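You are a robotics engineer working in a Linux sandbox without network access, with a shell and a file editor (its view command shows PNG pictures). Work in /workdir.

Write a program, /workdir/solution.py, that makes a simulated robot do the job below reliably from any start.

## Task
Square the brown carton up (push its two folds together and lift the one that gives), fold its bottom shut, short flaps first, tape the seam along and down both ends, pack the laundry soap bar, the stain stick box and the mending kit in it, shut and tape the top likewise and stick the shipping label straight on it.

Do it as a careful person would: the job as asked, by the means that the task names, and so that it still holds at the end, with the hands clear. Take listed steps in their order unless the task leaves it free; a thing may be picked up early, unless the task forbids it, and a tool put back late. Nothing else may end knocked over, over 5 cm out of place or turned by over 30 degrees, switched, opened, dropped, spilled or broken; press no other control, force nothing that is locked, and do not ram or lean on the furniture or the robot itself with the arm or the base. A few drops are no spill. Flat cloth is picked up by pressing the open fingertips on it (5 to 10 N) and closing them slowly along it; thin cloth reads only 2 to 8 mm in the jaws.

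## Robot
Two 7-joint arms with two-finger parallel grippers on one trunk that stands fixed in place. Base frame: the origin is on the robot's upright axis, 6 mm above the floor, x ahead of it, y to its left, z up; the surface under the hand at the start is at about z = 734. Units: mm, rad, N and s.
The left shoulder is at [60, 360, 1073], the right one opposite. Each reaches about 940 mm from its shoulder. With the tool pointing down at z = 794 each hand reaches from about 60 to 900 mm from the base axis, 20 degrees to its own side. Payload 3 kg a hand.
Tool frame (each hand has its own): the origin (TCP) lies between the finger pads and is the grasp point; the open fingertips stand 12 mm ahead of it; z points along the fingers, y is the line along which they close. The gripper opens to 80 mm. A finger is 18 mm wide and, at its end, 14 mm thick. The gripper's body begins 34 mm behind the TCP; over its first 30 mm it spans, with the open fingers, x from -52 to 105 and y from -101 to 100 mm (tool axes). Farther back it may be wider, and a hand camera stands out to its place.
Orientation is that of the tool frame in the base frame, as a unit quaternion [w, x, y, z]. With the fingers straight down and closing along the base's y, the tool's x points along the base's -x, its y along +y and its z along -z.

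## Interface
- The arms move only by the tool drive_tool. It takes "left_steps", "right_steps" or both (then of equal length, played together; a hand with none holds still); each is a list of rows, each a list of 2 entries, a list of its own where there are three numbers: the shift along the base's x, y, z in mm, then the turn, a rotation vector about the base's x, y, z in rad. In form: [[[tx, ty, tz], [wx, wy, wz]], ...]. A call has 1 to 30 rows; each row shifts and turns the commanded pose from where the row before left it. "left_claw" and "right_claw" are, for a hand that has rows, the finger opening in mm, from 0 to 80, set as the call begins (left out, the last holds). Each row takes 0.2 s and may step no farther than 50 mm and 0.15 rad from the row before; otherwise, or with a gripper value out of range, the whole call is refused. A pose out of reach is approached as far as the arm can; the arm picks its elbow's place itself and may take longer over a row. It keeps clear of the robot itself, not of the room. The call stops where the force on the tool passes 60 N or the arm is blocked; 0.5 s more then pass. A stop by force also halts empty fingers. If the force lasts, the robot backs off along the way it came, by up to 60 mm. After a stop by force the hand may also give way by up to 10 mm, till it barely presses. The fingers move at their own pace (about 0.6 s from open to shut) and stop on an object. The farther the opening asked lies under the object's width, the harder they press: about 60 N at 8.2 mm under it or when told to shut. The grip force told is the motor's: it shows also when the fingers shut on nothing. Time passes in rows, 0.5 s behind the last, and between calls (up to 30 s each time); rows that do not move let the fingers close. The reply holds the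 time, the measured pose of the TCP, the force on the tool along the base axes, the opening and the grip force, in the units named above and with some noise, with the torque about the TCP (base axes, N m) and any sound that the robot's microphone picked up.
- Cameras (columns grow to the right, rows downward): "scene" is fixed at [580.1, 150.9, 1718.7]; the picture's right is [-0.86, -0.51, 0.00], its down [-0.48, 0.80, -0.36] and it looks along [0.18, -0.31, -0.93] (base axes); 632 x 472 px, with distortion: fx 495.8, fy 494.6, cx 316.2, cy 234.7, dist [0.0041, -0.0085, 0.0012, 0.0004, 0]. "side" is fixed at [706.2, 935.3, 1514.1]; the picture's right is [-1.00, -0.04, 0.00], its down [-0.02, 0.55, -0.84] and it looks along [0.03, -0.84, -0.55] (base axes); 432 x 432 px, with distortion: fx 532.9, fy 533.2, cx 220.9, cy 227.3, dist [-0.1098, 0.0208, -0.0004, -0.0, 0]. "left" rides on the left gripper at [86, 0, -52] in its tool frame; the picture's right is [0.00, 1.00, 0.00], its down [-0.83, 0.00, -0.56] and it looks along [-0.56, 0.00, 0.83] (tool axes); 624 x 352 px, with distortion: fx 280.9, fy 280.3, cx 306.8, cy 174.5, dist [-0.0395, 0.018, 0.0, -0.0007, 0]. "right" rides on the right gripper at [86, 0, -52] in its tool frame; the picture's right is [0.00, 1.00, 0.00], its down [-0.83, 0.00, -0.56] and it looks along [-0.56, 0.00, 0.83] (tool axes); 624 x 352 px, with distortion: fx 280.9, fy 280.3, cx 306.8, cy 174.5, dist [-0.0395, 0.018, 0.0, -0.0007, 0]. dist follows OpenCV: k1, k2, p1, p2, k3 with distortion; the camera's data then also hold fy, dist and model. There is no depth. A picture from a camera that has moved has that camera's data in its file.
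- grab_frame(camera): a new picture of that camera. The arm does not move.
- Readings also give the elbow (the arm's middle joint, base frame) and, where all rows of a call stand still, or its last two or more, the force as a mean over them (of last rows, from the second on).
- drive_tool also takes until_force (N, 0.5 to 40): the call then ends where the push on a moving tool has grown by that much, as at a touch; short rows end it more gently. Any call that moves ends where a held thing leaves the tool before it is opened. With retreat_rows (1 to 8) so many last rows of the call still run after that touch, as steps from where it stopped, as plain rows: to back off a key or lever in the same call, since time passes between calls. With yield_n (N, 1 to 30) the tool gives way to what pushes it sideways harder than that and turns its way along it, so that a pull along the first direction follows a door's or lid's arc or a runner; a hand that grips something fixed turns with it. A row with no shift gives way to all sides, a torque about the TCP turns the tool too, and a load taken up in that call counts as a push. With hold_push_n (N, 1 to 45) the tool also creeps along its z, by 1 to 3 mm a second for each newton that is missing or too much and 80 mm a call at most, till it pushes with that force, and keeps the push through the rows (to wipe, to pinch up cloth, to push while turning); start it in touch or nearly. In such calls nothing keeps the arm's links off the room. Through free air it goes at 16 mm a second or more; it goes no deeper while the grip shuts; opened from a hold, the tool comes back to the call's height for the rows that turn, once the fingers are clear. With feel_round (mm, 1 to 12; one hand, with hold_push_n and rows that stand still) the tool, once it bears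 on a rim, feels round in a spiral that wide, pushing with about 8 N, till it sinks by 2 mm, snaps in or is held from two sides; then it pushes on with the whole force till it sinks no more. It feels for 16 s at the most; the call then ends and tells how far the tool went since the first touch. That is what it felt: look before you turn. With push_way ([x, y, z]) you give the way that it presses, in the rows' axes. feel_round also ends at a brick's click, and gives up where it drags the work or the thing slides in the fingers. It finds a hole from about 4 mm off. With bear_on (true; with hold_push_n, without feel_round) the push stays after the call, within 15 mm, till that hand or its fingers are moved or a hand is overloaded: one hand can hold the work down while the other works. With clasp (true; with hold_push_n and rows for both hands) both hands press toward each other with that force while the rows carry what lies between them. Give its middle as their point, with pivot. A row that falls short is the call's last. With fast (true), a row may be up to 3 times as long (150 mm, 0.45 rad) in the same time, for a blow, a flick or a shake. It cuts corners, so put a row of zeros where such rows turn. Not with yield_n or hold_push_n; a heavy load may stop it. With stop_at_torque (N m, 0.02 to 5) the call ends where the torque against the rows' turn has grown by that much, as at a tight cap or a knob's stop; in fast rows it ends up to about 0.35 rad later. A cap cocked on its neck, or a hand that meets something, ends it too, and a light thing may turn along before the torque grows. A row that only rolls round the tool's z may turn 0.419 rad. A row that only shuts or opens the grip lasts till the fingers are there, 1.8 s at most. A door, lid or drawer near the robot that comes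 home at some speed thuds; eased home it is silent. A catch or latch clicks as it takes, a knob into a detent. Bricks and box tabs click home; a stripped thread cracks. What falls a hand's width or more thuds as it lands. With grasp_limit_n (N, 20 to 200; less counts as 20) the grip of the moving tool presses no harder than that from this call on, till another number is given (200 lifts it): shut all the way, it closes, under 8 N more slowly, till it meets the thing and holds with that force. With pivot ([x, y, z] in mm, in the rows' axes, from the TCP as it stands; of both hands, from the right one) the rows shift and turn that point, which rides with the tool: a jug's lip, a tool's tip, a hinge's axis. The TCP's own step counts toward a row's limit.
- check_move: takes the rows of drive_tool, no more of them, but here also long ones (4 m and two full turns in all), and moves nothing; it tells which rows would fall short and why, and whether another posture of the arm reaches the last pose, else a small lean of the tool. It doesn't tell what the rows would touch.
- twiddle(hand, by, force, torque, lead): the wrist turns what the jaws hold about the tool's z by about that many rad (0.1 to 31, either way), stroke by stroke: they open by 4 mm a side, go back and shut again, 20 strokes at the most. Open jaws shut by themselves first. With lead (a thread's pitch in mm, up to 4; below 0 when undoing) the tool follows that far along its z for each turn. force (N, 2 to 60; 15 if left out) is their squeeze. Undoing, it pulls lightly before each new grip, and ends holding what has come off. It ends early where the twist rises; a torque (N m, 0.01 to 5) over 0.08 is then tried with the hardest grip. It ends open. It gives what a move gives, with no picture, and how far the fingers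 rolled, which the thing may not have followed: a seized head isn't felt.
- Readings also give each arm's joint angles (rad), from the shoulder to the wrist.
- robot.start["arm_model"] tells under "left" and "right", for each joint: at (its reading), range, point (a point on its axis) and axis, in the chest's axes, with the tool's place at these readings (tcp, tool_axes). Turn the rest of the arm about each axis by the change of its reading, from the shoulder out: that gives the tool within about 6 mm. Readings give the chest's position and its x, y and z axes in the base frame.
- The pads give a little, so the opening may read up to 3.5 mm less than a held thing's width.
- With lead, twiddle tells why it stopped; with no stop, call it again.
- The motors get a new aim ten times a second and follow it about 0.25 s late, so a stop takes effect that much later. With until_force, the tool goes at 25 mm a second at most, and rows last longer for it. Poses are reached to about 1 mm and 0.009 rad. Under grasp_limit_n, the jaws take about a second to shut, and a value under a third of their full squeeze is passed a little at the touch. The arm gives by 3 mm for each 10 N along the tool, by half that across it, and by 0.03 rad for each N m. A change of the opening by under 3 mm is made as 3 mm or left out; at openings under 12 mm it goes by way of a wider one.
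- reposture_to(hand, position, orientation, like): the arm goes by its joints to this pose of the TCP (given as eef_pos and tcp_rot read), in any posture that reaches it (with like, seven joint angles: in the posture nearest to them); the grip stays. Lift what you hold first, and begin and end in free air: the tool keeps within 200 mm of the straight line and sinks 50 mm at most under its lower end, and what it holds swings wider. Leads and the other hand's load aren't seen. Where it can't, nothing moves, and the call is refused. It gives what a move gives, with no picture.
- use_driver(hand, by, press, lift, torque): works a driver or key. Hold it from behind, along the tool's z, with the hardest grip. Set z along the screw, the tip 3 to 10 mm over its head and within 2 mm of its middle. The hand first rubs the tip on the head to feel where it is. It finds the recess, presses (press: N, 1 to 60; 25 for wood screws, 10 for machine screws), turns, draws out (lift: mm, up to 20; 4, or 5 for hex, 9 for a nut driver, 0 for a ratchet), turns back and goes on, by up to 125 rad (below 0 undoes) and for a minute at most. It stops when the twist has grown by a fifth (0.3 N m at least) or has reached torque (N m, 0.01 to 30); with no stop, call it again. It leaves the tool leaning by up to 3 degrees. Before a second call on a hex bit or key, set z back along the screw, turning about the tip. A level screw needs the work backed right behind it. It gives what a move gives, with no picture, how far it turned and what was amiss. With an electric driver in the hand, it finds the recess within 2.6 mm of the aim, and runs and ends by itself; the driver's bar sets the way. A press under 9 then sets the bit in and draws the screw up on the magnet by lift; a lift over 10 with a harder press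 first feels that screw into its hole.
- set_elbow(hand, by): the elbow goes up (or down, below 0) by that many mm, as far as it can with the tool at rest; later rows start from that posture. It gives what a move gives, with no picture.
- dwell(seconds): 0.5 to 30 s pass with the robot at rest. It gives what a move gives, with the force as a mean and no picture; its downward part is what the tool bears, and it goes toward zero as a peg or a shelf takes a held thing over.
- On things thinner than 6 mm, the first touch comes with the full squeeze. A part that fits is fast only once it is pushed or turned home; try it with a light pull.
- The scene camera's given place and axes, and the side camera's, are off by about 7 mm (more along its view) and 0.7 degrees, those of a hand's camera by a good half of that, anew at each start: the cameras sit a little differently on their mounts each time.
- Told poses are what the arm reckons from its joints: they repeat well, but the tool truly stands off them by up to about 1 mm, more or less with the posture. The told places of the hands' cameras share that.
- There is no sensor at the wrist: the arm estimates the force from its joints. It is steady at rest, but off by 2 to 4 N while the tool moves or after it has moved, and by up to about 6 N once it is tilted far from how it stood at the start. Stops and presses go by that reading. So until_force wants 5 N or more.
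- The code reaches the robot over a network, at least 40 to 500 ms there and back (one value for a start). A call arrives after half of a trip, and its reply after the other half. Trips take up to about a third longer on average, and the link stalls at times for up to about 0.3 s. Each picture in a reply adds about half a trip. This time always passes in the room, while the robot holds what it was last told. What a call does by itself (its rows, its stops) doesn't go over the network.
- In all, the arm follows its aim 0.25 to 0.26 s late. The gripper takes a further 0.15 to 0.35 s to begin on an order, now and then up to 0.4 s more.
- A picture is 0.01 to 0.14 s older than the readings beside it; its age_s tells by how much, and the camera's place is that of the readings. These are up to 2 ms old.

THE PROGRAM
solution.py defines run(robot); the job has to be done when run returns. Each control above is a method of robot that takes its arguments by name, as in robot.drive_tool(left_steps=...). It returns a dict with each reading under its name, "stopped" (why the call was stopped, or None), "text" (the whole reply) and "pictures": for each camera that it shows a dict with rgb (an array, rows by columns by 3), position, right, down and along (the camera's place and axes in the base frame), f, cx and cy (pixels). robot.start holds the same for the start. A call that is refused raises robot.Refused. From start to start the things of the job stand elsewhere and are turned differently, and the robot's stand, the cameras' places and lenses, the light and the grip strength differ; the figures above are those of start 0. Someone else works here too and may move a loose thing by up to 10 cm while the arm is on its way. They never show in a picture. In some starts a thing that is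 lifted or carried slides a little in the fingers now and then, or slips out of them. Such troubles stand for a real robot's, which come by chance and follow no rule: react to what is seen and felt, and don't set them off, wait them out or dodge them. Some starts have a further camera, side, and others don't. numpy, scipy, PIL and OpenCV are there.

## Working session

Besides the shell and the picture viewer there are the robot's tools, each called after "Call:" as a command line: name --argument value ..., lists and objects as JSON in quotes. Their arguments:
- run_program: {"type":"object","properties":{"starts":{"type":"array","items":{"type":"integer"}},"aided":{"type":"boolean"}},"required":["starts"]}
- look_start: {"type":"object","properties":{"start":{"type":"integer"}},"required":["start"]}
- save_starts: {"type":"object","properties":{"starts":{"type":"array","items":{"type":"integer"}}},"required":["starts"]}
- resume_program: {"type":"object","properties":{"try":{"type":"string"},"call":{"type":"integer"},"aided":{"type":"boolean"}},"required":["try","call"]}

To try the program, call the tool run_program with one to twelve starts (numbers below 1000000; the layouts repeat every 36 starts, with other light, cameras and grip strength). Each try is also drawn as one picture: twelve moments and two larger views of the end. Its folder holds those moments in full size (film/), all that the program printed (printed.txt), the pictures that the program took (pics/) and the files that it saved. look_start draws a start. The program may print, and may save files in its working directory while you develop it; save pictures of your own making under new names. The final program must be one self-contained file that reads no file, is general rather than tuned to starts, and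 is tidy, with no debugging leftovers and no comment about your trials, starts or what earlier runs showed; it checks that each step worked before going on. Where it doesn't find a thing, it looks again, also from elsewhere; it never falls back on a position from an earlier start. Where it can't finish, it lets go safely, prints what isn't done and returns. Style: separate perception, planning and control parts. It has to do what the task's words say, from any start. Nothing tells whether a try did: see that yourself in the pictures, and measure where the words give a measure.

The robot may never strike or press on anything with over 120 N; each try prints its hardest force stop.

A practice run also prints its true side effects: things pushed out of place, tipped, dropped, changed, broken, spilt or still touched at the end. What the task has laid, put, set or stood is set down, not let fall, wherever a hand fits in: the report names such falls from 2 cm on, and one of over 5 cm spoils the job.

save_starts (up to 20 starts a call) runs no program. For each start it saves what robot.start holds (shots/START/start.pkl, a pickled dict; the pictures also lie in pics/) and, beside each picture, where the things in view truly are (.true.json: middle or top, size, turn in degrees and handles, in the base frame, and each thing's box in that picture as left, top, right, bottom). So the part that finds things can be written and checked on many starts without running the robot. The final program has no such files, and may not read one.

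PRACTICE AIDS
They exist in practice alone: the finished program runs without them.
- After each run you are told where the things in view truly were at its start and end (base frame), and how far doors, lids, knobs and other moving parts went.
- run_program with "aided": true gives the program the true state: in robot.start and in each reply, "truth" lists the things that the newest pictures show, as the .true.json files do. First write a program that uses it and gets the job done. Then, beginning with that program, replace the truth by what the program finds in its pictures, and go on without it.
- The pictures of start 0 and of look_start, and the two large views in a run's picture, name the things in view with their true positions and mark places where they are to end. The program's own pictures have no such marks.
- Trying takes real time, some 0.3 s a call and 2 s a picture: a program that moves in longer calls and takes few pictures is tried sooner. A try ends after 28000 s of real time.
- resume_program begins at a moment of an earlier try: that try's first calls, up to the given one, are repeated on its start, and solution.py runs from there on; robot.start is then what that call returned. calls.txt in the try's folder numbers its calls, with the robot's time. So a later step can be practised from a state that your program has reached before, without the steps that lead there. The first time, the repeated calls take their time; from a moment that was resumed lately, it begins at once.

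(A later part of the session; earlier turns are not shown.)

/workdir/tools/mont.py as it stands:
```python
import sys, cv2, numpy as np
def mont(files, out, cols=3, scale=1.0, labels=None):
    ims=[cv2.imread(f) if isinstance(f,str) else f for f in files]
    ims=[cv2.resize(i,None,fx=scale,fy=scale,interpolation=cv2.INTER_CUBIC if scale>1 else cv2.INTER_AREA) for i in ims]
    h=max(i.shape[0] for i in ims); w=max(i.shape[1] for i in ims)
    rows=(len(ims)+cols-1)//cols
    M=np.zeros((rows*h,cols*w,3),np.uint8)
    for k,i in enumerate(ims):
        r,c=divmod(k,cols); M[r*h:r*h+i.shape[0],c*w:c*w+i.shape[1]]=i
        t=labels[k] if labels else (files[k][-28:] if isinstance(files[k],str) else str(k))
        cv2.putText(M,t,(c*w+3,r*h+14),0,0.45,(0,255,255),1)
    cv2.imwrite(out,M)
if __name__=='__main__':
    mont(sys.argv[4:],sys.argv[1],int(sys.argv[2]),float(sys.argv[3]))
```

Call:
run_program --starts '[2087,2088,2089,2090,2091,2092,2093,2094,2095,2096,2097,2098]' --aided false

```text
start 2087: the program ran to its end; ended at 1218 s after 562 calls; force stops 0; side effects: none; picture: runs/128_start2087/film.png
truly, at the start (base frame, mm): brown carton middle [661.0, -124.0, 741.0], turned -84.0 degrees; laundry soap bar middle [561.0, 67.0, 756.0], turned 6.0 degrees; brown carton inside top [617.0, -128.0, 828.0], turned -84.0 degrees; stain stick box middle [553.0, 147.0, 757.0], turned 6.0 degrees; mending kit middle [658.0, 153.0, 753.0], turned -84.0 degrees; shipping label middle [764.0, 144.0, 814.0], turned -84.0 degrees; brown carton back bottom flap middle [586.0, -302.0, 751.0], turned to 0.0 degrees (shut 90.0, open 0.0); brown carton right bottom flap middle [593.0, -337.0, 744.0], turned to -0.0 degrees (shut 90.0, open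 0.0); brown carton front bottom flap middle [568.0, -133.0, 741.0], turned to 0.0 degrees (shut 90.0, open 0.0); brown carton left bottom flap middle [568.0, -98.0, 748.0], turned to 0.0 degrees (shut 90.0, open 0.0); brown carton back wall middle [679.0, -293.0, 751.0], turned to 178.0 degrees (shut 90.0, open 0.0); brown carton right wall middle [683.0, -328.0, 744.0], turned to 2.0 degrees (shut 90.0, open 0.0); brown carton left wall middle [658.0, -89.0, 748.0], turned to 2.0 degrees (shut 90.0, open 0.0); brown carton back top flap middle [772.0, -283.0, 751.0], turned to 0.0 degrees (shut 90.0, open 0.0); brown carton right top flap middle [772.0, -318.0, 744.0], turned to -0.0 degrees (shut 90.0, open 0.0); label feeder middle [790.0, 146.0, 777.0], turned -84.0 degrees
truly, at the end (base frame, mm): brown carton middle [709.0, 15.0, 792.0], turned -9.0 degrees; laundry soap bar middle [674.0, -78.0, 762.0], turned -99.0 degrees; brown carton inside top [695.0, -70.0, 747.0], turned -9.0 degrees; stain stick box middle [720.0, -104.0, 763.0], turned 80.0 degrees; mending kit middle [686.0, -105.0, 794.0], turned 83.0 degrees; shipping label middle [701.0, -28.0, 844.0], turned -99.0 degrees
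truly, parts that move: brown carton back bottom flap turns from 90 (shut) to 0 (open) degrees: 0 at the start, -0.2 to 90.3 on the way, 90 at the end; brown carton right bottom flap turns from 90 (shut) to 0 (open) degrees: -0 at the start, -0 to 154.2 on the way, 89.7 at the end; brown carton front bottom flap turns from 90 (shut) to 0 (open) degrees: 0 at the start, 0 to 90.3 on the way, 90 at the end; brown carton left bottom flap turns from 90 (shut) to 0 (open) degrees: 0 at the start, 0 to 151.9 on the way, 89.7 at the end; brown carton back wall turns from 90 (shut) to 0 (open) degrees: 178 at the start, 45 to 178 on the way, 92.2 at the end; brown carton right wall turns from 90 (shut) to 0 (open) degrees: 2 at the start, 2 to 135 on the way, 87.8 at the end; brown carton left wall turns from 90 (shut) to 0 (open) degrees: 2 at the start, 2 to 135 on the way, 87.8 at the end; brown carton back top flap turns from 90 (shut) to 0 (open) degrees: 0 at the start, -0.3 to 90.3 on the way, 90.2 at the end

start 2088: the program ran to its end; ended at 89 s after 42 calls; force stops 1, the hardest at 118 N; side effects: none; picture: runs/128_start2088/film.png
truly, at the start (base frame, mm): brown carton middle [716.0, -137.0, 735.0], turned -95.0 degrees; laundry soap bar middle [659.0, 50.0, 751.0], turned -174.0 degrees; brown carton inside top [671.0, -133.0, 822.0], turned -95.0 degrees; stain stick box middle [668.0, 144.0, 752.0], turned 12.0 degrees; mending kit middle [778.0, 85.0, 748.0], turned -120.0 degrees; shipping label middle [893.0, 109.0, 809.0], turned -104.0 degrees; brown carton back bottom flap middle [607.0, -297.0, 745.0], turned to 0.0 degrees (shut 90.0, open 0.0); brown carton right bottom flap middle [608.0, -333.0, 738.0], turned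 to -0.0 degrees (shut 90.0, open 0.0); brown carton front bottom flap middle [622.0, -128.0, 735.0], turned to 0.0 degrees (shut 90.0, open 0.0); brown carton left bottom flap middle [629.0, -94.0, 742.0], turned to 0.0 degrees (shut 90.0, open 0.0); brown carton back wall middle [700.0, -306.0, 745.0], turned to 178.0 degrees (shut 90.0, open 0.0); brown carton left wall middle [719.0, -102.0, 742.0], turned to 2.0 degrees (shut 90.0, open 0.0); brown carton back top flap middle [794.0, -314.0, 745.0], turned to 0.0 degrees (shut 90.0, open 0.0)
truly, at the end (base frame, mm): brown carton middle [653.0, -160.0, 735.0], turned -95.0 degrees; laundry soap bar middle [615.0, 62.0, 759.0], turned 119.0 degrees; brown carton inside top [608.0, -156.0, 822.0], turned -95.0 degrees; stain stick box middle [668.0, 144.0, 752.0], turned 12.0 degrees; mending kit middle [778.0, 85.0, 748.0], turned -120.0 degrees; shipping label middle [893.0, 109.0, 809.0], turned -104.0 degrees; brown carton right bottom flap middle [545.0, -357.0, 738.0], turned to -0.0 degrees (shut 90.0, open 0.0)
truly, parts that move: brown carton back bottom flap turns from 90 (shut) to 0 (open) degrees: 0 at the start, 0 to 0 on the way, 0 at the end; brown carton right bottom flap turns from 90 (shut) to 0 (open) degrees: -0 at the start, -0 to -0 on the way, -0 at the end; brown carton front bottom flap turns from 90 (shut) to 0 (open) degrees: 0 at the start, 0 to 0 on the way, 0 at the end; brown carton left bottom flap turns from 90 (shut) to 0 (open) degrees: 0 at the start, 0 to 0 on the way, 0 at the end; brown carton back wall turns from 90 (shut) to 0 (open) degrees: 178 at the start, 178 to 178 on the way, 178 at the end; brown carton left wall turns from 90 (shut) to 0 (open) degrees: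 2 at the start, 2 to 2 on the way, 2 at the end; brown carton back top flap turns from 90 (shut) to 0 (open) degrees: 0 at the start, 0 to 0 on the way, 0 at the end; brown carton left top flap turns from 90 (shut) to 0 (open) degrees: 0 at the start, 0 to 0 on the way, 0 at the end
Stopped: stopped in row 3 (left hand): the force on the tool passed its limit at 118 N (the readings are from after the stop); the commanded pose is now the measured one. Not done: square the carton up; stand it bottom up; fold the bottom's short flaps; fold the bottom's long flaps; tape the bottom; turn the carton over; pack the goods; fold the top's short flaps; fold the top's long flaps; tape the top; stick the label on; put the tape gun back.

start 2089: the program ran to its end; ended at 1275 s after 525 calls; force stops 0; side effects: none; picture: runs/128_start2089/film.png
truly, at the start (base frame, mm): brown carton middle [583.0, 7.0, 751.0], turned -93.0 degrees; laundry soap bar middle [420.0, 140.0, 766.0], turned -88.0 degrees; brown carton inside top [539.0, 9.0, 838.0], turned -93.0 degrees; stain stick box middle [450.0, 238.0, 767.0], turned 16.0 degrees; mending kit middle [571.0, 213.0, 763.0], turned -86.0 degrees; shipping label middle [675.0, 251.0, 824.0], turned -109.0 degrees; brown carton back wall middle [575.0, -163.0, 761.0], turned to 178.0 degrees (shut 90.0, open 0.0); brown carton back bottom flap middle [481.0, -158.0, 761.0], turned to 0.0 degrees (shut 90.0, open 0.0); brown carton back top flap middle [668.0, -168.0, 761.0], turned to 0.0 degrees (shut 90.0, open 0.0); brown carton right top flap middle [663.0, -202.0, 754.0], turned to -0.0 degrees (shut 90.0, open 0.0); blue tape gun middle [648.0, -374.0, 778.0], turned 9.0 degrees; brown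 carton front bottom flap middle [490.0, 12.0, 751.0], turned to 0.0 degrees (shut 90.0, open 0.0); brown carton left wall middle [585.0, 42.0, 758.0], turned to 2.0 degrees (shut 90.0, open 0.0); brown carton front top flap middle [677.0, 2.0, 751.0], turned to 0.0 degrees (shut 90.0, open 0.0); brown carton left bottom flap middle [495.0, 47.0, 758.0], turned to 0.0 degrees (shut 90.0, open 0.0); brown carton left top flap middle [675.0, 37.0, 758.0], turned to 0.0 degrees (shut 90.0, open 0.0)
truly, at the end (base frame, mm): brown carton middle [637.0, 131.0, 802.0], turned 0.0 degrees; laundry soap bar middle [615.0, 34.0, 772.0], turned 91.0 degrees; brown carton inside top [638.0, 45.0, 757.0], turned 0.0 degrees; stain stick box middle [667.0, 16.0, 773.0], turned 91.0 degrees; mending kit middle [631.0, 10.0, 804.0], turned 91.0 degrees; shipping label middle [637.0, 91.0, 854.0], turned -89.0 degrees
truly, parts that move: brown carton back wall turns from 90 (shut) to 0 (open) degrees: 178 at the start, 45 to 178 on the way, 90.7 at the end; brown carton back bottom flap turns from 90 (shut) to 0 (open) degrees: 0 at the start, 0 to 90.4 on the way, 90 at the end; brown carton back top flap turns from 90 (shut) to 0 (open) degrees: 0 at the start, -0.4 to 90.5 on the way, 90.3 at the end; brown carton right top flap turns from 90 (shut) to 0 (open) degrees: -0 at the start, -0 to 148.5 on the way, 90.9 at the end; brown carton front bottom flap turns from 90 (shut) to 0 (open) degrees: 0 at the start, 0 to 90.4 on the way, 90 at the end; brown carton left wall turns from 90 (shut) to 0 (open) degrees: 2 at the start, 2 to 135 on the way, 89.3 at the end; brown carton front top flap turns from 90 (shut) to 0 (open) degrees: 0 at the start, 0 to 90.5 on the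 way, 90.3 at the end; brown carton left bottom flap turns from 90 (shut) to 0 (open) degrees: 0 at the start, 0 to 153.5 on the way, 89.7 at the end

start 2090: the program ran to its end; ended at 1380 s after 590 calls; force stops 0; side effects: none; picture: runs/128_start2090/film.png
truly, at the start (base frame, mm): brown carton middle [602.0, -132.0, 735.0], turned -84.0 degrees; laundry soap bar middle [576.0, 73.0, 750.0], turned 175.0 degrees; brown carton inside top [557.0, -137.0, 821.0], turned -84.0 degrees; stain stick box middle [439.0, 116.0, 751.0], turned -74.0 degrees; mending kit middle [608.0, 188.0, 747.0], turned -167.0 degrees; shipping label middle [728.0, 148.0, 808.0], turned -100.0 degrees; label feeder middle [754.0, 144.0, 770.0], turned -100.0 degrees; brown carton back wall middle [618.0, -301.0, 744.0], turned to 178.0 degrees (shut 90.0, open 0.0); brown carton back bottom flap middle [525.0, -310.0, 744.0], turned to 0.0 degrees (shut 90.0, open 0.0); brown carton left wall middle [598.0, -97.0, 741.0], turned to 2.0 degrees (shut 90.0, open 0.0); brown carton back top flap middle [712.0, -292.0, 744.0], turned to 0.0 degrees (shut 90.0, open 0.0); brown carton right wall middle [622.0, -336.0, 738.0], turned to 2.0 degrees (shut 90.0, open 0.0); brown carton front bottom flap middle [508.0, -141.0, 735.0], turned to 0.0 degrees (shut 90.0, open 0.0); brown carton front top flap middle [695.0, -123.0, 735.0], turned to 0.0 degrees (shut 90.0, open 0.0); brown carton left bottom flap middle [509.0, -106.0, 741.0], turned to 0.0 degrees (shut 90.0, open 0.0); brown carton left top flap middle [688.0, -88.0, 741.0], turned to 0.0 degrees (shut 90.0, open 0.0)
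truly, at the end (base frame, mm): brown carton middle [683.0, 32.0, 785.0], turned -10.0 degrees; laundry soap bar middle [647.0, -60.0, 756.0], turned 80.0 degrees; brown carton inside top [668.0, -54.0, 741.0], turned -10.0 degrees; stain stick box middle [692.0, -86.0, 757.0], turned 82.0 degrees; mending kit middle [660.0, -88.0, 788.0], turned -98.0 degrees; shipping label middle [676.0, -11.0, 838.0], turned -99.0 degrees
truly, parts that move: brown carton back wall turns from 90 (shut) to 0 (open) degrees: 178 at the start, 45 to 178 on the way, 92.1 at the end; brown carton back bottom flap turns from 90 (shut) to 0 (open) degrees: 0 at the start, -0.3 to 90.3 on the way, 90 at the end; brown carton left wall turns from 90 (shut) to 0 (open) degrees: 2 at the start, 2 to 135 on the way, 87.9 at the end; brown carton back top flap turns from 90 (shut) to 0 (open) degrees: 0 at the start, -0.2 to 90.3 on the way, 90.2 at the end; brown carton right wall turns from 90 (shut) to 0 (open) degrees: 2 at the start, 2 to 135 on the way, 87.9 at the end; brown carton front bottom flap turns from 90 (shut) to 0 (open) degrees: 0 at the start, 0 to 90.3 on the way, 90 at the end; brown carton front top flap turns from 90 (shut) to 0 (open) degrees: 0 at the start, 0 to 90.3 on the way, 90.2 at the end; brown carton left bottom flap turns from 90 (shut) to 0 (open) degrees: 0 at the start, 0 to 149.8 on the way, 89.7 at the end

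start 2091: the program ran to its end; ended at 1242 s after 554 calls; force stops 0; side effects: none; picture: runs/128_start2091/film.png
truly, at the start (base frame, mm): brown carton middle [733.0, -156.0, 733.0], turned -93.0 degrees; laundry soap bar middle [771.0, 35.0, 748.0], turned -1.0 degrees; brown carton inside top [688.0, -153.0, 820.0], turned -93.0 degrees; stain stick box middle [643.0, 35.0, 749.0], turned 3.0 degrees; mending kit middle [716.0, 131.0, 745.0], turned -55.0 degrees; shipping label middle [920.0, 140.0, 806.0], turned -70.0 degrees; brown carton back bottom flap middle [630.0, -320.0, 743.0], turned to 0.0 degrees (shut 90.0, open 0.0); brown carton back wall middle [724.0, -325.0, 743.0], turned to 178.0 degrees (shut 90.0, open 0.0); brown carton back top flap middle [818.0, -330.0, 743.0], turned to 0.0 degrees (shut 90.0, open 0.0); brown carton front bottom flap middle [639.0, -151.0, 733.0], turned to 0.0 degrees (shut 90.0, open 0.0); brown carton left bottom flap middle [645.0, -116.0, 740.0], turned to 0.0 degrees (shut 90.0, open 0.0); brown carton left wall middle [735.0, -121.0, 740.0], turned to 2.0 degrees (shut 90.0, open 0.0)
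truly, at the end (base frame, mm): brown carton middle [697.0, -240.0, 783.0], turned 170.0 degrees; laundry soap bar middle [682.0, -170.0, 754.0], turned 81.0 degrees; brown carton inside top [712.0, -154.0, 739.0], turned 170.0 degrees; mending kit middle [697.0, -189.0, 786.0], turned 82.0 degrees; shipping label middle [713.0, -109.0, 836.0], turned -99.0 degrees
truly, parts that move: brown carton back bottom flap turns from 90 (shut) to 0 (open) degrees: 0 at the start, 0 to 90.3 on the way, 90 at the end; brown carton back wall turns from 90 (shut) to 0 (open) degrees: 178 at the start, 45 to 178 on the way, 92.2 at the end; brown carton back top flap turns from 90 (shut) to 0 (open) degrees: 0 at the start, -0.5 to 90.3 on the way, 90.2 at the end; brown carton front bottom flap turns from 90 (shut) to 0 (open) degrees: 0 at the start, -0.3 to 90.3 on the way, 90 at the end; brown carton left bottom flap turns from 90 (shut) to 0 (open) degrees: 0 at the start, 0 to 152.1 on the way, 89.7 at the end; brown carton left wall turns from 90 (shut) to 0 (open) degrees: 2 at the start, 2 to 135 on the way, 87.8 at the end; brown carton right bottom flap turns from 90 (shut) to 0 (open) degrees: -0 at the start, -0 to 152 on the way, 89.8 at the end; brown carton right wall turns from 90 (shut) to 0 (open) degrees: 2 at the start, 2 to 95.3 on the way, 87.8 at the end

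start 2092: the program ran to its end; ended at 1316 s after 525 calls; force stops 0; side effects: none; picture: runs/128_start2092/film.png
truly, at the start (base frame, mm): brown carton middle [639.0, -221.0, 748.0], turned -103.0 degrees; laundry soap bar middle [577.0, -14.0, 763.0], turned 161.0 degrees; brown carton inside top [596.0, -211.0, 835.0], turned -103.0 degrees; stain stick box middle [554.0, 94.0, 764.0], turned 159.0 degrees; mending kit middle [661.0, 114.0, 760.0], turned -93.0 degrees; shipping label middle [759.0, 27.0, 822.0], turned -103.0 degrees; brown carton back bottom flap middle [510.0, -365.0, 758.0], turned to 0.0 degrees (shut 90.0, open 0.0); brown carton back wall middle [601.0, -386.0, 758.0], turned to 178.0 degrees (shut 90.0, open 0.0); brown carton front bottom flap middle [548.0, -200.0, 748.0], turned to 0.0 degrees (shut 90.0, open 0.0); brown carton left bottom flap middle [559.0, -166.0, 755.0], turned to 0.0 degrees (shut 90.0, open 0.0); brown carton left wall middle [647.0, -187.0, 755.0], turned to 2.0 degrees (shut 90.0, open 0.0); brown carton right bottom flap middle [506.0, -401.0, 751.0], turned to -0.0 degrees (shut 90.0, open 0.0); brown carton right wall middle [593.0, -421.0, 751.0], turned to 2.0 degrees (shut 90.0, open 0.0); brown carton back top flap middle [693.0, -407.0, 758.0], turned to 0.0 degrees (shut 90.0, open 0.0); brown carton front top flap middle [731.0, -242.0, 748.0], turned to 0.0 degrees (shut 90.0, open 0.0); brown carton left top flap middle [735.0, -207.0, 755.0], turned to 0.0 degrees (shut 90.0, open 0.0)
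truly, at the end (base frame, mm): brown carton middle [725.0, -64.0, 799.0], turned -14.0 degrees; laundry soap bar middle [684.0, -155.0, 769.0], turned 76.0 degrees; brown carton inside top [703.0, -148.0, 754.0], turned -14.0 degrees; stain stick box middle [725.0, -183.0, 770.0], turned 76.0 degrees; mending kit middle [695.0, -182.0, 801.0], turned 77.0 degrees; shipping label middle [716.0, -107.0, 851.0], turned -104.0 degrees
truly, parts that move: brown carton back bottom flap turns from 90 (shut) to 0 (open) degrees: 0 at the start, -0.2 to 90.3 on the way, 90 at the end; brown carton back wall turns from 90 (shut) to 0 (open) degrees: 178 at the start, 45 to 178 on the way, 92.2 at the end; brown carton front bottom flap turns from 90 (shut) to 0 (open) degrees: 0 at the start, -0.3 to 90.3 on the way, 90 at the end; brown carton left bottom flap turns from 90 (shut) to 0 (open) degrees: 0 at the start, 0 to 148.5 on the way, 89.7 at the end; brown carton left wall turns from 90 (shut) to 0 (open) degrees: 2 at the start, 2 to 135 on the way, 87.8 at the end; brown carton right bottom flap turns from 90 (shut) to 0 (open) degrees: -0 at the start, -0 to 152.8 on the way, 89.7 at the end; brown carton right wall turns from 90 (shut) to 0 (open) degrees: 2 at the start, 2 to 135 on the way, 87.8 at the end; brown carton back top flap turns from 90 (shut) to 0 (open) degrees: 0 at the start, -0.1 to 90.4 on the way, 90.2 at the end

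start 2093: the program ran to its end; ended at 1216 s after 553 calls; force stops 0; side effects: none; picture: runs/128_start2093/film.png
truly, at the start (base frame, mm): brown carton middle [677.0, -107.0, 746.0], turned -87.0 degrees; laundry soap bar middle [543.0, 58.0, 761.0], turned 34.0 degrees; brown carton inside top [633.0, -109.0, 832.0], turned -87.0 degrees; stain stick box middle [539.0, 174.0, 762.0], turned -4.0 degrees; mending kit middle [695.0, 100.0, 758.0], turned 112.0 degrees; shipping label middle [794.0, 154.0, 819.0], turned -87.0 degrees; brown carton back bottom flap middle [592.0, -281.0, 755.0], turned to 0.0 degrees (shut 90.0, open 0.0); brown carton back wall middle [686.0, -276.0, 755.0], turned to 178.0 degrees (shut 90.0, open 0.0); brown carton front bottom flap middle [583.0, -111.0, 746.0], turned to 0.0 degrees (shut 90.0, open 0.0); label feeder middle [820.0, 156.0, 781.0], turned -87.0 degrees; brown carton back top flap middle [779.0, -272.0, 755.0], turned to 0.0 degrees (shut 90.0, open 0.0); brown carton left bottom flap middle [586.0, -76.0, 752.0], turned to 0.0 degrees (shut 90.0, open 0.0); brown carton left wall middle [675.0, -72.0, 752.0], turned to 2.0 degrees (shut 90.0, open 0.0); brown carton front top flap middle [771.0, -102.0, 746.0], turned to 0.0 degrees (shut 90.0, open 0.0); blue tape gun middle [723.0, -541.0, 773.0], turned 13.0 degrees; brown carton left top flap middle [765.0, -67.0, 752.0], turned to 0.0 degrees (shut 90.0, open 0.0)
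truly, at the end (base frame, mm): brown carton middle [707.0, 26.0, 796.0], turned -10.0 degrees; laundry soap bar middle [669.0, -66.0, 767.0], turned 82.0 degrees; brown carton inside top [692.0, -59.0, 752.0], turned -10.0 degrees; stain stick box middle [717.0, -90.0, 768.0], turned 82.0 degrees; mending kit middle [683.0, -94.0, 799.0], turned -99.0 degrees; shipping label middle [698.0, -14.0, 849.0], turned -99.0 degrees
truly, parts that move: brown carton back bottom flap turns from 90 (shut) to 0 (open) degrees: 0 at the start, 0 to 90.3 on the way, 90 at the end; brown carton back wall turns from 90 (shut) to 0 (open) degrees: 178 at the start, 45 to 178 on the way, 92.2 at the end; brown carton front bottom flap turns from 90 (shut) to 0 (open) degrees: 0 at the start, 0 to 90.3 on the way, 90 at the end; brown carton back top flap turns from 90 (shut) to 0 (open) degrees: 0 at the start, -0.1 to 90.3 on the way, 90.2 at the end; brown carton left bottom flap turns from 90 (shut) to 0 (open) degrees: 0 at the start, 0 to 151.4 on the way, 89.7 at the end; brown carton left wall turns from 90 (shut) to 0 (open) degrees: 2 at the start, 2 to 135 on the way, 87.8 at the end; brown carton front top flap turns from 90 (shut) to 0 (open) degrees: 0 at the start, -0.1 to 90.3 on the way, 90.2 at the end; brown carton left top flap turns from 90 (shut) to 0 (open) degrees: 0 at the start, -0.5 to 151.9 on the way, 90.9 at the end

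start 2094: the program ran to its end; ended at 439 s after 142 calls; force stops 0; side effects: none; picture: runs/128_start2094/film.png
truly, at the start (base frame, mm): brown carton middle [725.0, -70.0, 745.0], turned -94.0 degrees; laundry soap bar middle [719.0, 110.0, 760.0], turned 167.0 degrees; brown carton inside top [680.0, -67.0, 831.0], turned -94.0 degrees; stain stick box middle [627.0, 218.0, 761.0], turned -135.0 degrees; mending kit middle [769.0, 202.0, 757.0], turned -94.0 degrees; shipping label middle [873.0, 175.0, 818.0], turned -94.0 degrees; brown carton back bottom flap middle [619.0, -233.0, 754.0], turned to 0.0 degrees (shut 90.0, open 0.0); brown carton back wall middle [712.0, -240.0, 754.0], turned to 178.0 degrees (shut 90.0, open 0.0); brown carton right bottom flap middle [620.0, -268.0, 748.0], turned to -0.0 degrees (shut 90.0, open 0.0); brown carton right wall middle [710.0, -275.0, 748.0], turned to 2.0 degrees (shut 90.0, open 0.0); brown carton front bottom flap middle [631.0, -64.0, 745.0], turned to 0.0 degrees (shut 90.0, open 0.0); brown carton left bottom flap middle [637.0, -29.0, 751.0], turned to 0.0 degrees (shut 90.0, open 0.0); brown carton left wall middle [727.0, -35.0, 751.0], turned to 2.0 degrees (shut 90.0, open 0.0); brown carton back top flap middle [806.0, -246.0, 754.0], turned to 0.0 degrees (shut 90.0, open 0.0); brown carton right top flap middle [799.0, -281.0, 748.0], turned to -0.0 degrees (shut 90.0, open 0.0); brown carton front top flap middle [818.0, -77.0, 745.0], turned to 0.0 degrees (shut 90.0, open 0.0)
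truly, at the end (base frame, mm): brown carton middle [665.0, -143.0, 879.0], turned -11.0 degrees; laundry soap bar middle [719.0, 110.0, 760.0], turned 167.0 degrees; brown carton inside top [681.0, -58.0, 924.0], turned -11.0 degrees; stain stick box middle [627.0, 218.0, 761.0], turned -135.0 degrees; mending kit middle [769.0, 202.0, 757.0], turned -94.0 degrees; shipping label middle [873.0, 175.0, 818.0], turned -94.0 degrees
truly, parts that move: brown carton back bottom flap turns from 90 (shut) to 0 (open) degrees: 0 at the start, 0 to 90.3 on the way, 53.4 at the end; brown carton back wall turns from 90 (shut) to 0 (open) degrees: 178 at the start, 45 to 178 on the way, 92.3 at the end; brown carton right bottom flap turns from 90 (shut) to 0 (open) degrees: -0 at the start, -0 to 150.4 on the way, 90.4 at the end; brown carton right wall turns from 90 (shut) to 0 (open) degrees: 2 at the start, 2 to 135 on the way, 87.7 at the end; brown carton front bottom flap turns from 90 (shut) to 0 (open) degrees: 0 at the start, -0.2 to 90.3 on the way, 53.4 at the end; brown carton left bottom flap turns from 90 (shut) to 0 (open) degrees: 0 at the start, 0 to 151.1 on the way, 90.8 at the end; brown carton left wall turns from 90 (shut) to 0 (open) degrees: 2 at the start, 2 to 135 on the way, 87.7 at the end; brown carton back top flap turns from 90 (shut) to 0 (open) degrees: 0 at the start, -0.4 to 0.9 on the way, -0.1 at the end
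Stopped: no way was found to shift the tape gun. Not done: tape the bottom; turn the carton over; pack the goods; fold the top's short flaps; fold the top's long flaps; tape the top; stick the label on; put the tape gun back.

start 2095: the program ran to its end; ended at 1315 s after 612 calls; force stops 0; side effects: none; picture: runs/128_start2095/film.png
truly, at the start (base frame, mm): laundry soap bar middle [470.0, -1.0, 751.0], turned 158.0 degrees; brown carton inside top [495.0, -238.0, 822.0], turned -87.0 degrees; stain stick box middle [527.0, 78.0, 752.0], turned 177.0 degrees; mending kit middle [616.0, -24.0, 748.0], turned -24.0 degrees; shipping label middle [791.0, -1.0, 809.0], turned -83.0 degrees; label feeder middle [817.0, 2.0, 771.0], turned -83.0 degrees; brown carton back bottom flap middle [454.0, -410.0, 745.0], turned to 0.0 degrees (shut 90.0, open 0.0); brown carton back wall middle [548.0, -405.0, 745.0], turned to 178.0 degrees (shut 90.0, open 0.0); brown carton right bottom flap middle [460.0, -445.0, 738.0], turned to -0.0 degrees (shut 90.0, open 0.0); brown carton back top flap middle [642.0, -400.0, 745.0], turned to 0.0 degrees (shut 90.0, open 0.0); brown carton front bottom flap middle [446.0, -240.0, 735.0], turned to 0.0 degrees (shut 90.0, open 0.0); brown carton left bottom flap middle [448.0, -205.0, 742.0], turned to 0.0 degrees (shut 90.0, open 0.0); brown carton left wall middle [538.0, -200.0, 742.0], turned to 2.0 degrees (shut 90.0, open 0.0); blue tape gun middle [607.0, -587.0, 763.0], turned 6.0 degrees; brown carton front top flap middle [634.0, -231.0, 735.0], turned to 0.0 degrees (shut 90.0, open 0.0); brown carton left top flap middle [628.0, -196.0, 742.0], turned to 0.0 degrees (shut 90.0, open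 0.0)
truly, at the end (base frame, mm): brown carton middle [585.0, -279.0, 786.0], turned -160.0 degrees; laundry soap bar middle [573.0, -182.0, 757.0], turned -68.0 degrees; brown carton inside top [556.0, -197.0, 741.0], turned -160.0 degrees; stain stick box middle [522.0, -181.0, 757.0], turned 110.0 degrees; mending kit middle [545.0, -163.0, 789.0], turned 111.0 degrees; shipping label middle [538.0, -157.0, 839.0], turned -69.0 degrees; blue tape gun middle [609.0, -596.0, 763.0], turned 6.0 degrees
truly, parts that move: brown carton back bottom flap turns from 90 (shut) to 0 (open) degrees: 0 at the start, -0.2 to 90.3 on the way, 90 at the end; brown carton back wall turns from 90 (shut) to 0 (open) degrees: 178 at the start, 45 to 178 on the way, 92.1 at the end; brown carton right bottom flap turns from 90 (shut) to 0 (open) degrees: -0 at the start, -0 to 152.5 on the way, 89.7 at the end; brown carton back top flap turns from 90 (shut) to 0 (open) degrees: 0 at the start, 0 to 90.3 on the way, 90.2 at the end; brown carton front bottom flap turns from 90 (shut) to 0 (open) degrees: 0 at the start, 0 to 90.4 on the way, 90 at the end; brown carton left bottom flap turns from 90 (shut) to 0 (open) degrees: 0 at the start, 0 to 152.7 on the way, 89.7 at the end; brown carton left wall turns from 90 (shut) to 0 (open) degrees: 2 at the start, 2 to 135 on the way, 87.9 at the end; brown carton front top flap turns from 90 (shut) to 0 (open) degrees: 0 at the start, -0.7 to 90.3 on the way, 90.2 at the end

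start 2096: the program ran to its end; ended at 1427 s after 612 calls; force stops 0; side effects: none; picture: runs/128_start2096/film.png
truly, at the start (base frame, mm): brown carton middle [600.0, -112.0, 741.0], turned -70.0 degrees; laundry soap bar middle [608.0, 75.0, 756.0], turned -8.0 degrees; brown carton inside top [559.0, -127.0, 828.0], turned -70.0 degrees; stain stick box middle [502.0, 192.0, 757.0], turned -120.0 degrees; mending kit middle [597.0, 182.0, 753.0], turned -89.0 degrees; shipping label middle [736.0, 168.0, 814.0], turned -90.0 degrees; brown carton back wall middle [660.0, -271.0, 751.0], turned to 178.0 degrees (shut 90.0, open 0.0); brown carton back bottom flap middle [572.0, -304.0, 751.0], turned to 0.0 degrees (shut 90.0, open 0.0); brown carton right wall middle [672.0, -304.0, 744.0], turned to 2.0 degrees (shut 90.0, open 0.0); brown carton back top flap middle [748.0, -238.0, 751.0], turned to 0.0 degrees (shut 90.0, open 0.0); brown carton right bottom flap middle [588.0, -335.0, 744.0], turned to -0.0 degrees (shut 90.0, open 0.0); brown carton front bottom flap middle [513.0, -145.0, 741.0], turned to 0.0 degrees (shut 90.0, open 0.0); brown carton left wall middle [588.0, -79.0, 748.0], turned to 2.0 degrees (shut 90.0, open 0.0); brown carton left bottom flap middle [504.0, -110.0, 748.0], turned to 0.0 degrees (shut 90.0, open 0.0); brown carton front top flap middle [688.0, -79.0, 741.0], turned to 0.0 degrees (shut 90.0, open 0.0); brown carton left top flap middle [672.0, -48.0, 748.0], turned to 0.0 degrees (shut 90.0, open 0.0)
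truly, at the end (base frame, mm): brown carton middle [706.0, 25.0, 792.0], turned -10.0 degrees; laundry soap bar middle [668.0, -69.0, 762.0], turned -99.0 degrees; brown carton inside top [691.0, -60.0, 747.0], turned -10.0 degrees; stain stick box middle [711.0, -92.0, 763.0], turned -99.0 degrees; mending kit middle [682.0, -96.0, 794.0], turned 80.0 degrees; shipping label middle [698.0, -17.0, 844.0], turned -99.0 degrees; blue tape gun middle [662.0, -534.0, 768.0], turned 20.0 degrees
truly, parts that move: brown carton back wall turns from 90 (shut) to 0 (open) degrees: 178 at the start, 45 to 178 on the way, 92.1 at the end; brown carton back bottom flap turns from 90 (shut) to 0 (open) degrees: 0 at the start, -0.4 to 90.3 on the way, 90 at the end; brown carton right wall turns from 90 (shut) to 0 (open) degrees: 2 at the start, 2 to 135 on the way, 87.9 at the end; brown carton back top flap turns from 90 (shut) to 0 (open) degrees: 0 at the start, -0.2 to 90.3 on the way, 90.2 at the end; brown carton right bottom flap turns from 90 (shut) to 0 (open) degrees: -0 at the start, -0 to 151.8 on the way, 89.7 at the end; brown carton front bottom flap turns from 90 (shut) to 0 (open) degrees: 0 at the start, 0 to 90.3 on the way, 90 at the end; brown carton left wall turns from 90 (shut) to 0 (open) degrees: 2 at the start, 2 to 135 on the way, 87.9 at the end; brown carton left bottom flap turns from 90 (shut) to 0 (open) degrees: 0 at the start, 0 to 151.1 on the way, 89.7 at the end

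start 2097: the program ran to its end; ended at 1257 s after 544 calls; force stops 0; side effects: none; picture: runs/128_start2097/film.png
truly, at the start (base frame, mm): brown carton middle [779.0, -243.0, 745.0], turned -98.0 degrees; laundry soap bar middle [642.0, -47.0, 760.0], turned 124.0 degrees; brown carton inside top [735.0, -237.0, 831.0], turned -98.0 degrees; stain stick box middle [631.0, 48.0, 761.0], turned -7.0 degrees; mending kit middle [745.0, -23.0, 757.0], turned -82.0 degrees; shipping label middle [837.0, 18.0, 818.0], turned -95.0 degrees; brown carton back bottom flap middle [662.0, -398.0, 755.0], turned to 0.0 degrees (shut 90.0, open 0.0); brown carton right bottom flap middle [660.0, -433.0, 748.0], turned to -0.0 degrees (shut 90.0, open 0.0); brown carton front bottom flap middle [686.0, -230.0, 745.0], turned to 0.0 degrees (shut 90.0, open 0.0); brown carton left bottom flap middle [695.0, -196.0, 752.0], turned to 0.0 degrees (shut 90.0, open 0.0); brown carton back wall middle [754.0, -411.0, 755.0], turned to 178.0 degrees (shut 90.0, open 0.0); brown carton left wall middle [784.0, -208.0, 752.0], turned to 2.0 degrees (shut 90.0, open 0.0)
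truly, at the end (base frame, mm): brown carton middle [737.0, -43.0, 795.0], turned -15.0 degrees; laundry soap bar middle [689.0, -143.0, 766.0], turned -105.0 degrees; brown carton inside top [714.0, -126.0, 751.0], turned -15.0 degrees; stain stick box middle [732.0, -164.0, 767.0], turned -104.0 degrees; mending kit middle [702.0, -163.0, 798.0], turned 77.0 degrees; shipping label middle [725.0, -82.0, 848.0], turned -104.0 degrees
truly, parts that move: brown carton back bottom flap turns from 90 (shut) to 0 (open) degrees: 0 at the start, -0.1 to 90.3 on the way, 90 at the end; brown carton right bottom flap turns from 90 (shut) to 0 (open) degrees: -0 at the start, -0 to 150.4 on the way, 89.7 at the end; brown carton front bottom flap turns from 90 (shut) to 0 (open) degrees: 0 at the start, 0 to 90.3 on the way, 90 at the end; brown carton left bottom flap turns from 90 (shut) to 0 (open) degrees: 0 at the start, 0 to 151 on the way, 89.7 at the end; brown carton back wall turns from 90 (shut) to 0 (open) degrees: 178 at the start, 45 to 178 on the way, 92.2 at the end; brown carton left wall turns from 90 (shut) to 0 (open) degrees: 2 at the start, 2 to 135 on the way, 87.8 at the end; brown carton right wall turns from 90 (shut) to 0 (open) degrees: 2 at the start, 2 to 90.9 on the way, 87.8 at the end; brown carton back top flap turns from 90 (shut) to 0 (open) degrees: 0 at the start, -0.2 to 90.3 on the way, 90.2 at the end

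start 2098: the program ran to its end; ended at 1367 s after 539 calls; force stops 0; side effects: none; picture: runs/128_start2098/film.png
truly, at the start (base frame, mm): brown carton middle [715.0, -168.0, 743.0], turned -89.0 degrees; laundry soap bar middle [786.0, 19.0, 758.0], turned 3.0 degrees; brown carton inside top [670.0, -169.0, 830.0], turned -89.0 degrees; stain stick box middle [601.0, 137.0, 759.0], turned 2.0 degrees; mending kit middle [624.0, 56.0, 755.0], turned 157.0 degrees; shipping label middle [812.0, 119.0, 816.0], turned -88.0 degrees; brown carton back bottom flap middle [625.0, -340.0, 753.0], turned to 0.0 degrees (shut 90.0, open 0.0); brown carton front bottom flap middle [621.0, -170.0, 743.0], turned to 0.0 degrees (shut 90.0, open 0.0); brown carton right bottom flap middle [630.0, -375.0, 746.0], turned to -0.0 degrees (shut 90.0, open 0.0); brown carton left bottom flap middle [624.0, -135.0, 750.0], turned to 0.0 degrees (shut 90.0, open 0.0); brown carton back wall middle [719.0, -338.0, 753.0], turned to 178.0 degrees (shut 90.0, open 0.0); brown carton right wall middle [720.0, -373.0, 746.0], turned to 2.0 degrees (shut 90.0, open 0.0); brown carton left wall middle [714.0, -133.0, 750.0], turned to 2.0 degrees (shut 90.0, open 0.0); brown carton back top flap middle [813.0, -336.0, 753.0], turned to 0.0 degrees (shut 90.0, open 0.0); brown carton right top flap middle [810.0, -371.0, 746.0], turned to -0.0 degrees (shut 90.0, open 0.0); brown carton front top flap middle [809.0, -166.0, 743.0], turned to 0.0 degrees (shut 90.0, open 0.0)
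truly, at the end (base frame, mm): brown carton middle [708.0, 17.0, 794.0], turned -10.0 degrees; laundry soap bar middle [669.0, -78.0, 764.0], turned 82.0 degrees; brown carton inside top [693.0, -68.0, 749.0], turned -10.0 degrees; stain stick box middle [714.0, -102.0, 765.0], turned 81.0 degrees; mending kit middle [683.0, -105.0, 796.0], turned 81.0 degrees; shipping label middle [699.0, -23.0, 846.0], turned -100.0 degrees
truly, parts that move: brown carton back bottom flap turns from 90 (shut) to 0 (open) degrees: 0 at the start, -0.1 to 90.4 on the way, 90 at the end; brown carton front bottom flap turns from 90 (shut) to 0 (open) degrees: 0 at the start, -0.1 to 90.4 on the way, 90 at the end; brown carton right bottom flap turns from 90 (shut) to 0 (open) degrees: -0 at the start, -0 to 154.4 on the way, 89.7 at the end; brown carton left bottom flap turns from 90 (shut) to 0 (open) degrees: 0 at the start, 0 to 152.9 on the way, 89.7 at the end; brown carton back wall turns from 90 (shut) to 0 (open) degrees: 178 at the start, 45 to 178 on the way, 92 at the end; brown carton right wall turns from 90 (shut) to 0 (open) degrees: 2 at the start, 2 to 135 on the way, 88 at the end; brown carton left wall turns from 90 (shut) to 0 (open) degrees: 2 at the start, 2 to 135 on the way, 88 at the end; brown carton back top flap turns from 90 (shut) to 0 (open) degrees: 0 at the start, -1.5 to 90.3 on the way, 90.2 at the end
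```

View /workdir/runs/128_start2088/film.png

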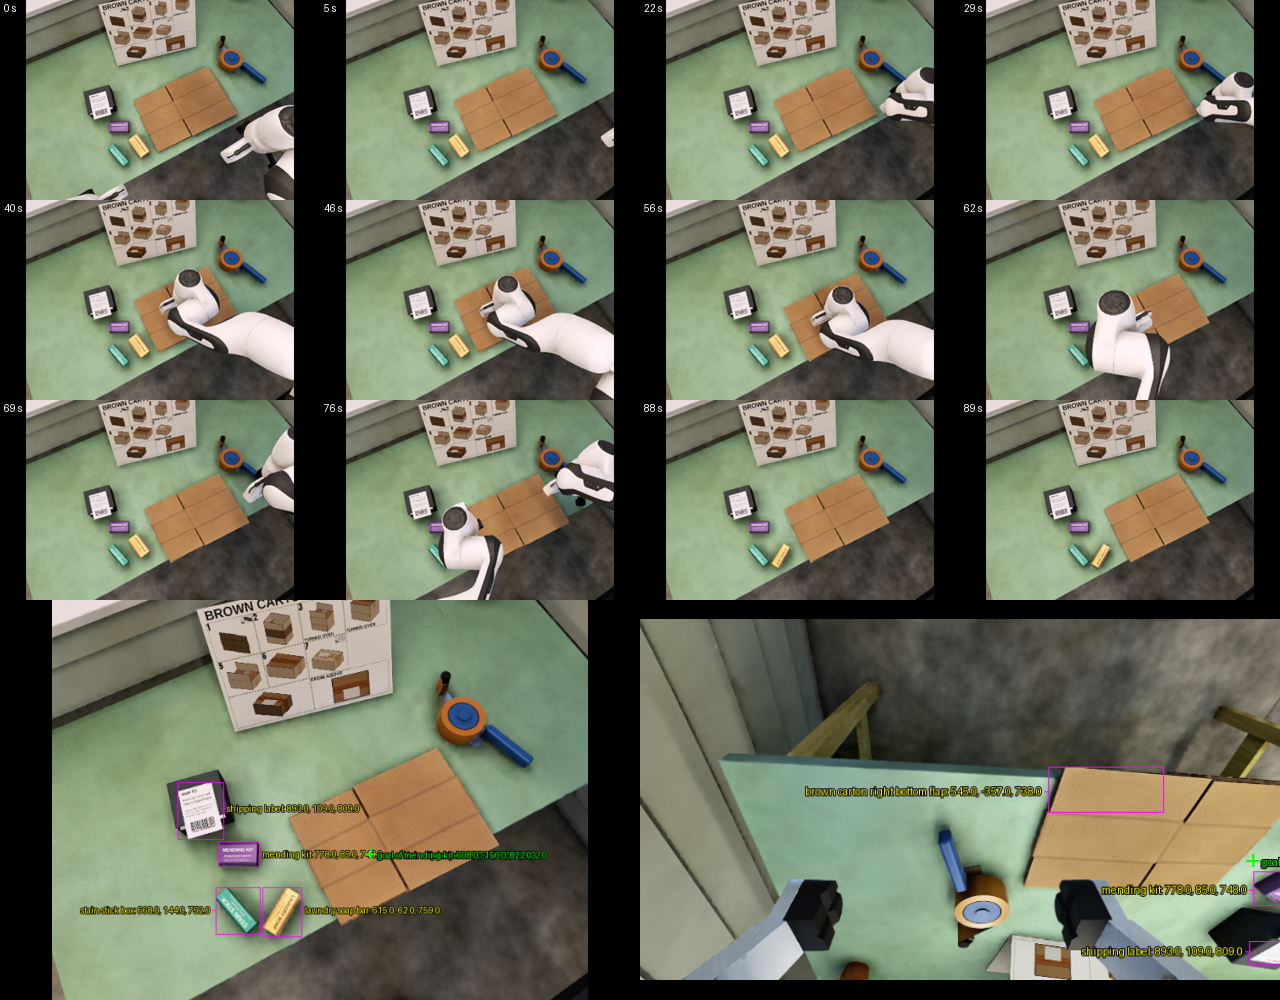

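```bash
cd /workdir && cat runs/128_start2088/calls.txt | cut -c1-260 | tail -32; ls runs/128_start2088/pics | head -50; grep -n "^def \|^class \|^    def " src/40_job.py | head -120
```

```text
11 13.7 s grab_frame
12 13.9 s grab_frame
13 22.4 s drive_tool
14 24.4 s drive_tool
15 26.1 s drive_tool
16 28.5 s drive_tool
17 30.0 s drive_tool
18 40.0 s drive_tool
19 41.3 s drive_tool
20 44.4 s drive_tool
21 45.6 s drive_tool
22 46.9 s drive_tool
23 48.2 s drive_tool
24 49.5 s drive_tool
25 50.8 s drive_tool
26 52.1 s drive_tool
27 56.0 s drive_tool
28 57.5 s drive_tool
29 62.5 s drive_tool
30 64.5 s drive_tool
31 64.7 s grab_frame
32 68.7 s drive_tool
33 70.0 s drive_tool
34 70.2 s grab_frame
35 76.0 s drive_tool
36 78.0 s drive_tool
37 78.2 s grab_frame
38 78.5 s grab_frame
39 81.3 s drive_tool
40 83.0 s drive_tool
41 87.6 s drive_tool
42 88.9 s drive_tool
000_left.json
000_left.png
000_right.json
000_right.png
000_scene.json
000_scene.png
000_side.json
000_side.png
003_left.json
003_left.png
004_right.json
004_right.png
008_left.json
008_left.png
009_right.json
009_right.png
013_left.json
013_left.png
014_right.json
014_right.png
040_left.json
040_left.png
044_right.json
044_right.png
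048_left.json
048_left.png
049_right.json
049_right.png
7:def needed(plan, what):
13:def both(frame, pose_of, stations):
17:class Job:
18:    def __init__(self, robot):
28:    def carton(self):
31:    def steps(self):
48:    def drag(self, name, plan):
61:    def lay_flat(self, name):
80:    def make_room(self):
101:    def look_over_flat_carton(self):
108:    def square_up(self):
117:    def open_out(self, x, slide):
133:    def set_creases(self, x):
157:    def rack_over(self, x, angle, hold):
168:    def tumble(self, plan, size):
194:    def stand_up(self):
199:    def turn_over(self):
207:    def swing_to(self, goal, height, short_flaps=()):
229:    def fold_short_flaps(self, height):
249:    def fold_long_flaps(self, height):
265:    def free_gun(self):
275:    def grip_gun(self):
293:    def put_gun(self, place, hold):
303:    def move_gun(self, place):
311:    def right_gun(self, plan):
324:    def flip_gun(self, plan):
339:    def tape(self, height):
358:    def return_gun(self):
365:    def hold_flaps_shut(self, height):
373:    def run_tape(self, height, hold):
428:    def pack(self):
453:    def pack_good(self, name, plan, loose):
486:    def take_good(self, name, pose, grip, wide):
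510:    def stow(self, name, way):
524:    def gather(self, packed):
544:    def look_inside(self):
550:    def stick_label(self):
564:    def take_label(self):
580:    def bring_label(self, swing):
592:    def lay_label(self, way):
609:    def smooth_label(self, label):
617:    def withdraw(self):
630:def run(robot):
```

```bash
cd /workdir && sed -n 1,135p src/40_job.py; ./py tools/mont.py /tmp/m.png 2 1 runs/128_start2088/pics/040_left.png runs/128_start2088/pics/048_left.png
```

```text
# ----------------------------------------------------------------------------
# The job
# ----------------------------------------------------------------------------

def needed(plan, what):
    if plan is None:
        raise Failure(f"no way was found to {what}")
    return plan


def both(frame, pose_of, stations):
    return {hand: [frame @ pose_of(hand, station) for station in stations] for hand in HANDS}


class Job:
    def __init__(self, robot):
        self.scene = Scene()
        self.planner = Planner(robot.start, self.scene)
        self.arms = Arms(robot, self.planner)
        self.eyes = Eyes(robot, self.arms)
        self.gun_home = None
        self.packer = None
        self.inside = None

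    @property
    def carton(self):
        return self.scene.poses[CARTON]

    def steps(self):
        return [("find the things", self.eyes.survey),
                ("square the carton up", self.square_up),
                ("stand it bottom up", self.stand_up),
                ("fold the bottom's short flaps", lambda: self.fold_short_flaps(OPEN_HEIGHT)),
                ("fold the bottom's long flaps", lambda: self.fold_long_flaps(OPEN_HEIGHT)),
                ("tape the bottom", lambda: self.tape(OPEN_HEIGHT)),
                ("turn the carton over", self.turn_over),
                ("pack the goods", self.pack),
                ("fold the top's short flaps", lambda: self.fold_short_flaps(SHUT_HEIGHT)),
                ("fold the top's long flaps", lambda: self.fold_long_flaps(SHUT_HEIGHT)),
                ("tape the top", lambda: self.tape(SHUT_HEIGHT)),
                ("stick the label on", self.stick_label),
                ("put the tape gun back", self.return_gun)]

    # Sliding things along the table

    def drag(self, name, plan):
        """Pushes or draws a thing to the place that the plan has chosen."""
        (goal, force), (stroke,) = needed(plan, f"shift the {name}")
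        arms, hand, start = self.arms, stroke.hand, stroke.poses[0]
        arms.travel(stroke, above=50)
        with contextlib.suppress(Stopped):
            landed = arms.go(hand, start + 3 * Z, step=5, rest=2, until_force=8)
            if arms.press(hand, force, 16) if force else not landed:
                way = arms.aim[hand], stroke.poses[-1] + (arms.aim[hand].p - start.p)
                if not arms.go(hand, *way, step=5, twist=.06, until_force=32):
                    self.scene.poses[name] = goal
        arms.shift([hand], 70 * Z, step=20)

    def lay_flat(self, name):
        """Lays a thing that has fallen on its usual face again."""
        for _ in range(10):
            upright = self.scene.poses[name].R[2, 2]
            if upright > .5:
                return
            if name != GUN:
                stroke, = needed(self.planner.toppling(name), f"push the {name} over").strokes
                self.arms.travel(stroke, above=70)
                self.arms.go(stroke.hand, *stroke.poses, stroke.poses[-1] + 70 * Z, step=12)
            elif upright > -.5 and (plan := self.planner.gun_righting()):
                self.right_gun(plan)
            elif upright < -.5 and (plan := self.planner.gun_flipping()):
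                self.flip_gun(plan)
            else:
                self.drag(GUN, self.planner.dragging_gun())
            self.eyes.seek(name)
        raise Failure(f"the {name} could not be laid flat")

    def make_room(self):
        """Shifts the flat carton, and what else is in the way, till the hands fit beside its folds."""
        by_edges = False
        for _ in range(14):
            if plan := self.planner.squaring([0 * X]):
                return plan
            in_the_way, strokes, moves = self.planner.making_room(by_edges)
            for name in in_the_way:
                if name == GUN:
                    self.move_gun(needed(self.planner.gun_aside(strokes), "lay the tape gun aside").option)
                else:
                    self.drag(name, self.planner.dragging_aside(name, strokes))
                    self.eyes.seek(name)
            start = self.carton.p
            for move in [] if in_the_way else moves:
                self.drag(CARTON, move)
            goal = self.carton.p
            self.look_over_flat_carton()
            by_edges |= not in_the_way and np.linalg.norm(self.carton.p - goal) > .6 * np.linalg.norm(start - goal)
        raise Failure("no room could be made beside the carton's folds")

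    def look_over_flat_carton(self):
        views = [view for hand, y in zip(HANDS, (130, -270))
                 for view in self.eyes.look(self.carton(0, y, 0), {hand: (0, -25 * SIDE[hand])}, 66, 360)]
        self.eyes.update(views, CARTON, GUN, *GOODS)

    # Squaring

    def square_up(self):
        for _ in range(5):
            plan = self.make_room()
            self.arms.travel(*plan.strokes[1:3], above=110)
            if not self.eyes.update([self.eyes.snap(hand) for hand in HANDS], CARTON, GUN, *GOODS):
                self.open_out(*plan.option[1:])
                return self.set_creases(plan.option[1])
        raise Failure("the things round the carton do not stay put")

    def open_out(self, x, slide):
        """Pushes the folds together and lifts the right one till the walls stand upright."""
        def folds(angles, off=0.):
            return both(self.carton, lambda hand, angle: raising(x, angle, slide, off)[hand], angles)

        self.arms.move({hand: [way[0] + 12 * Z] for hand, way in folds([2], 16).items()}, step=12)
        self.arms.move(folds([2], 16), step=4)
        self.arms.move(folds([2]), step=3)
        angles = np.linspace(4, 80, 30)
        for _ in range(3):
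            with contextlib.suppress(Stopped):
                self.arms.move(folds(angles))
                return self.scene.set_carton(self.carton @ Pose(-Y * slide), Planner.TUBE)
            angles = angles[[pose.p[2] > self.arms.pose("right").p[2] - 6 for pose in folds(angles)["right"]]]
        raise Failure("the carton does not open")

    def set_creases(self, x):
        """Racks the opened tube past square, one way or the other, until it rests square."""
        arms, angle = self.arms, 80
```

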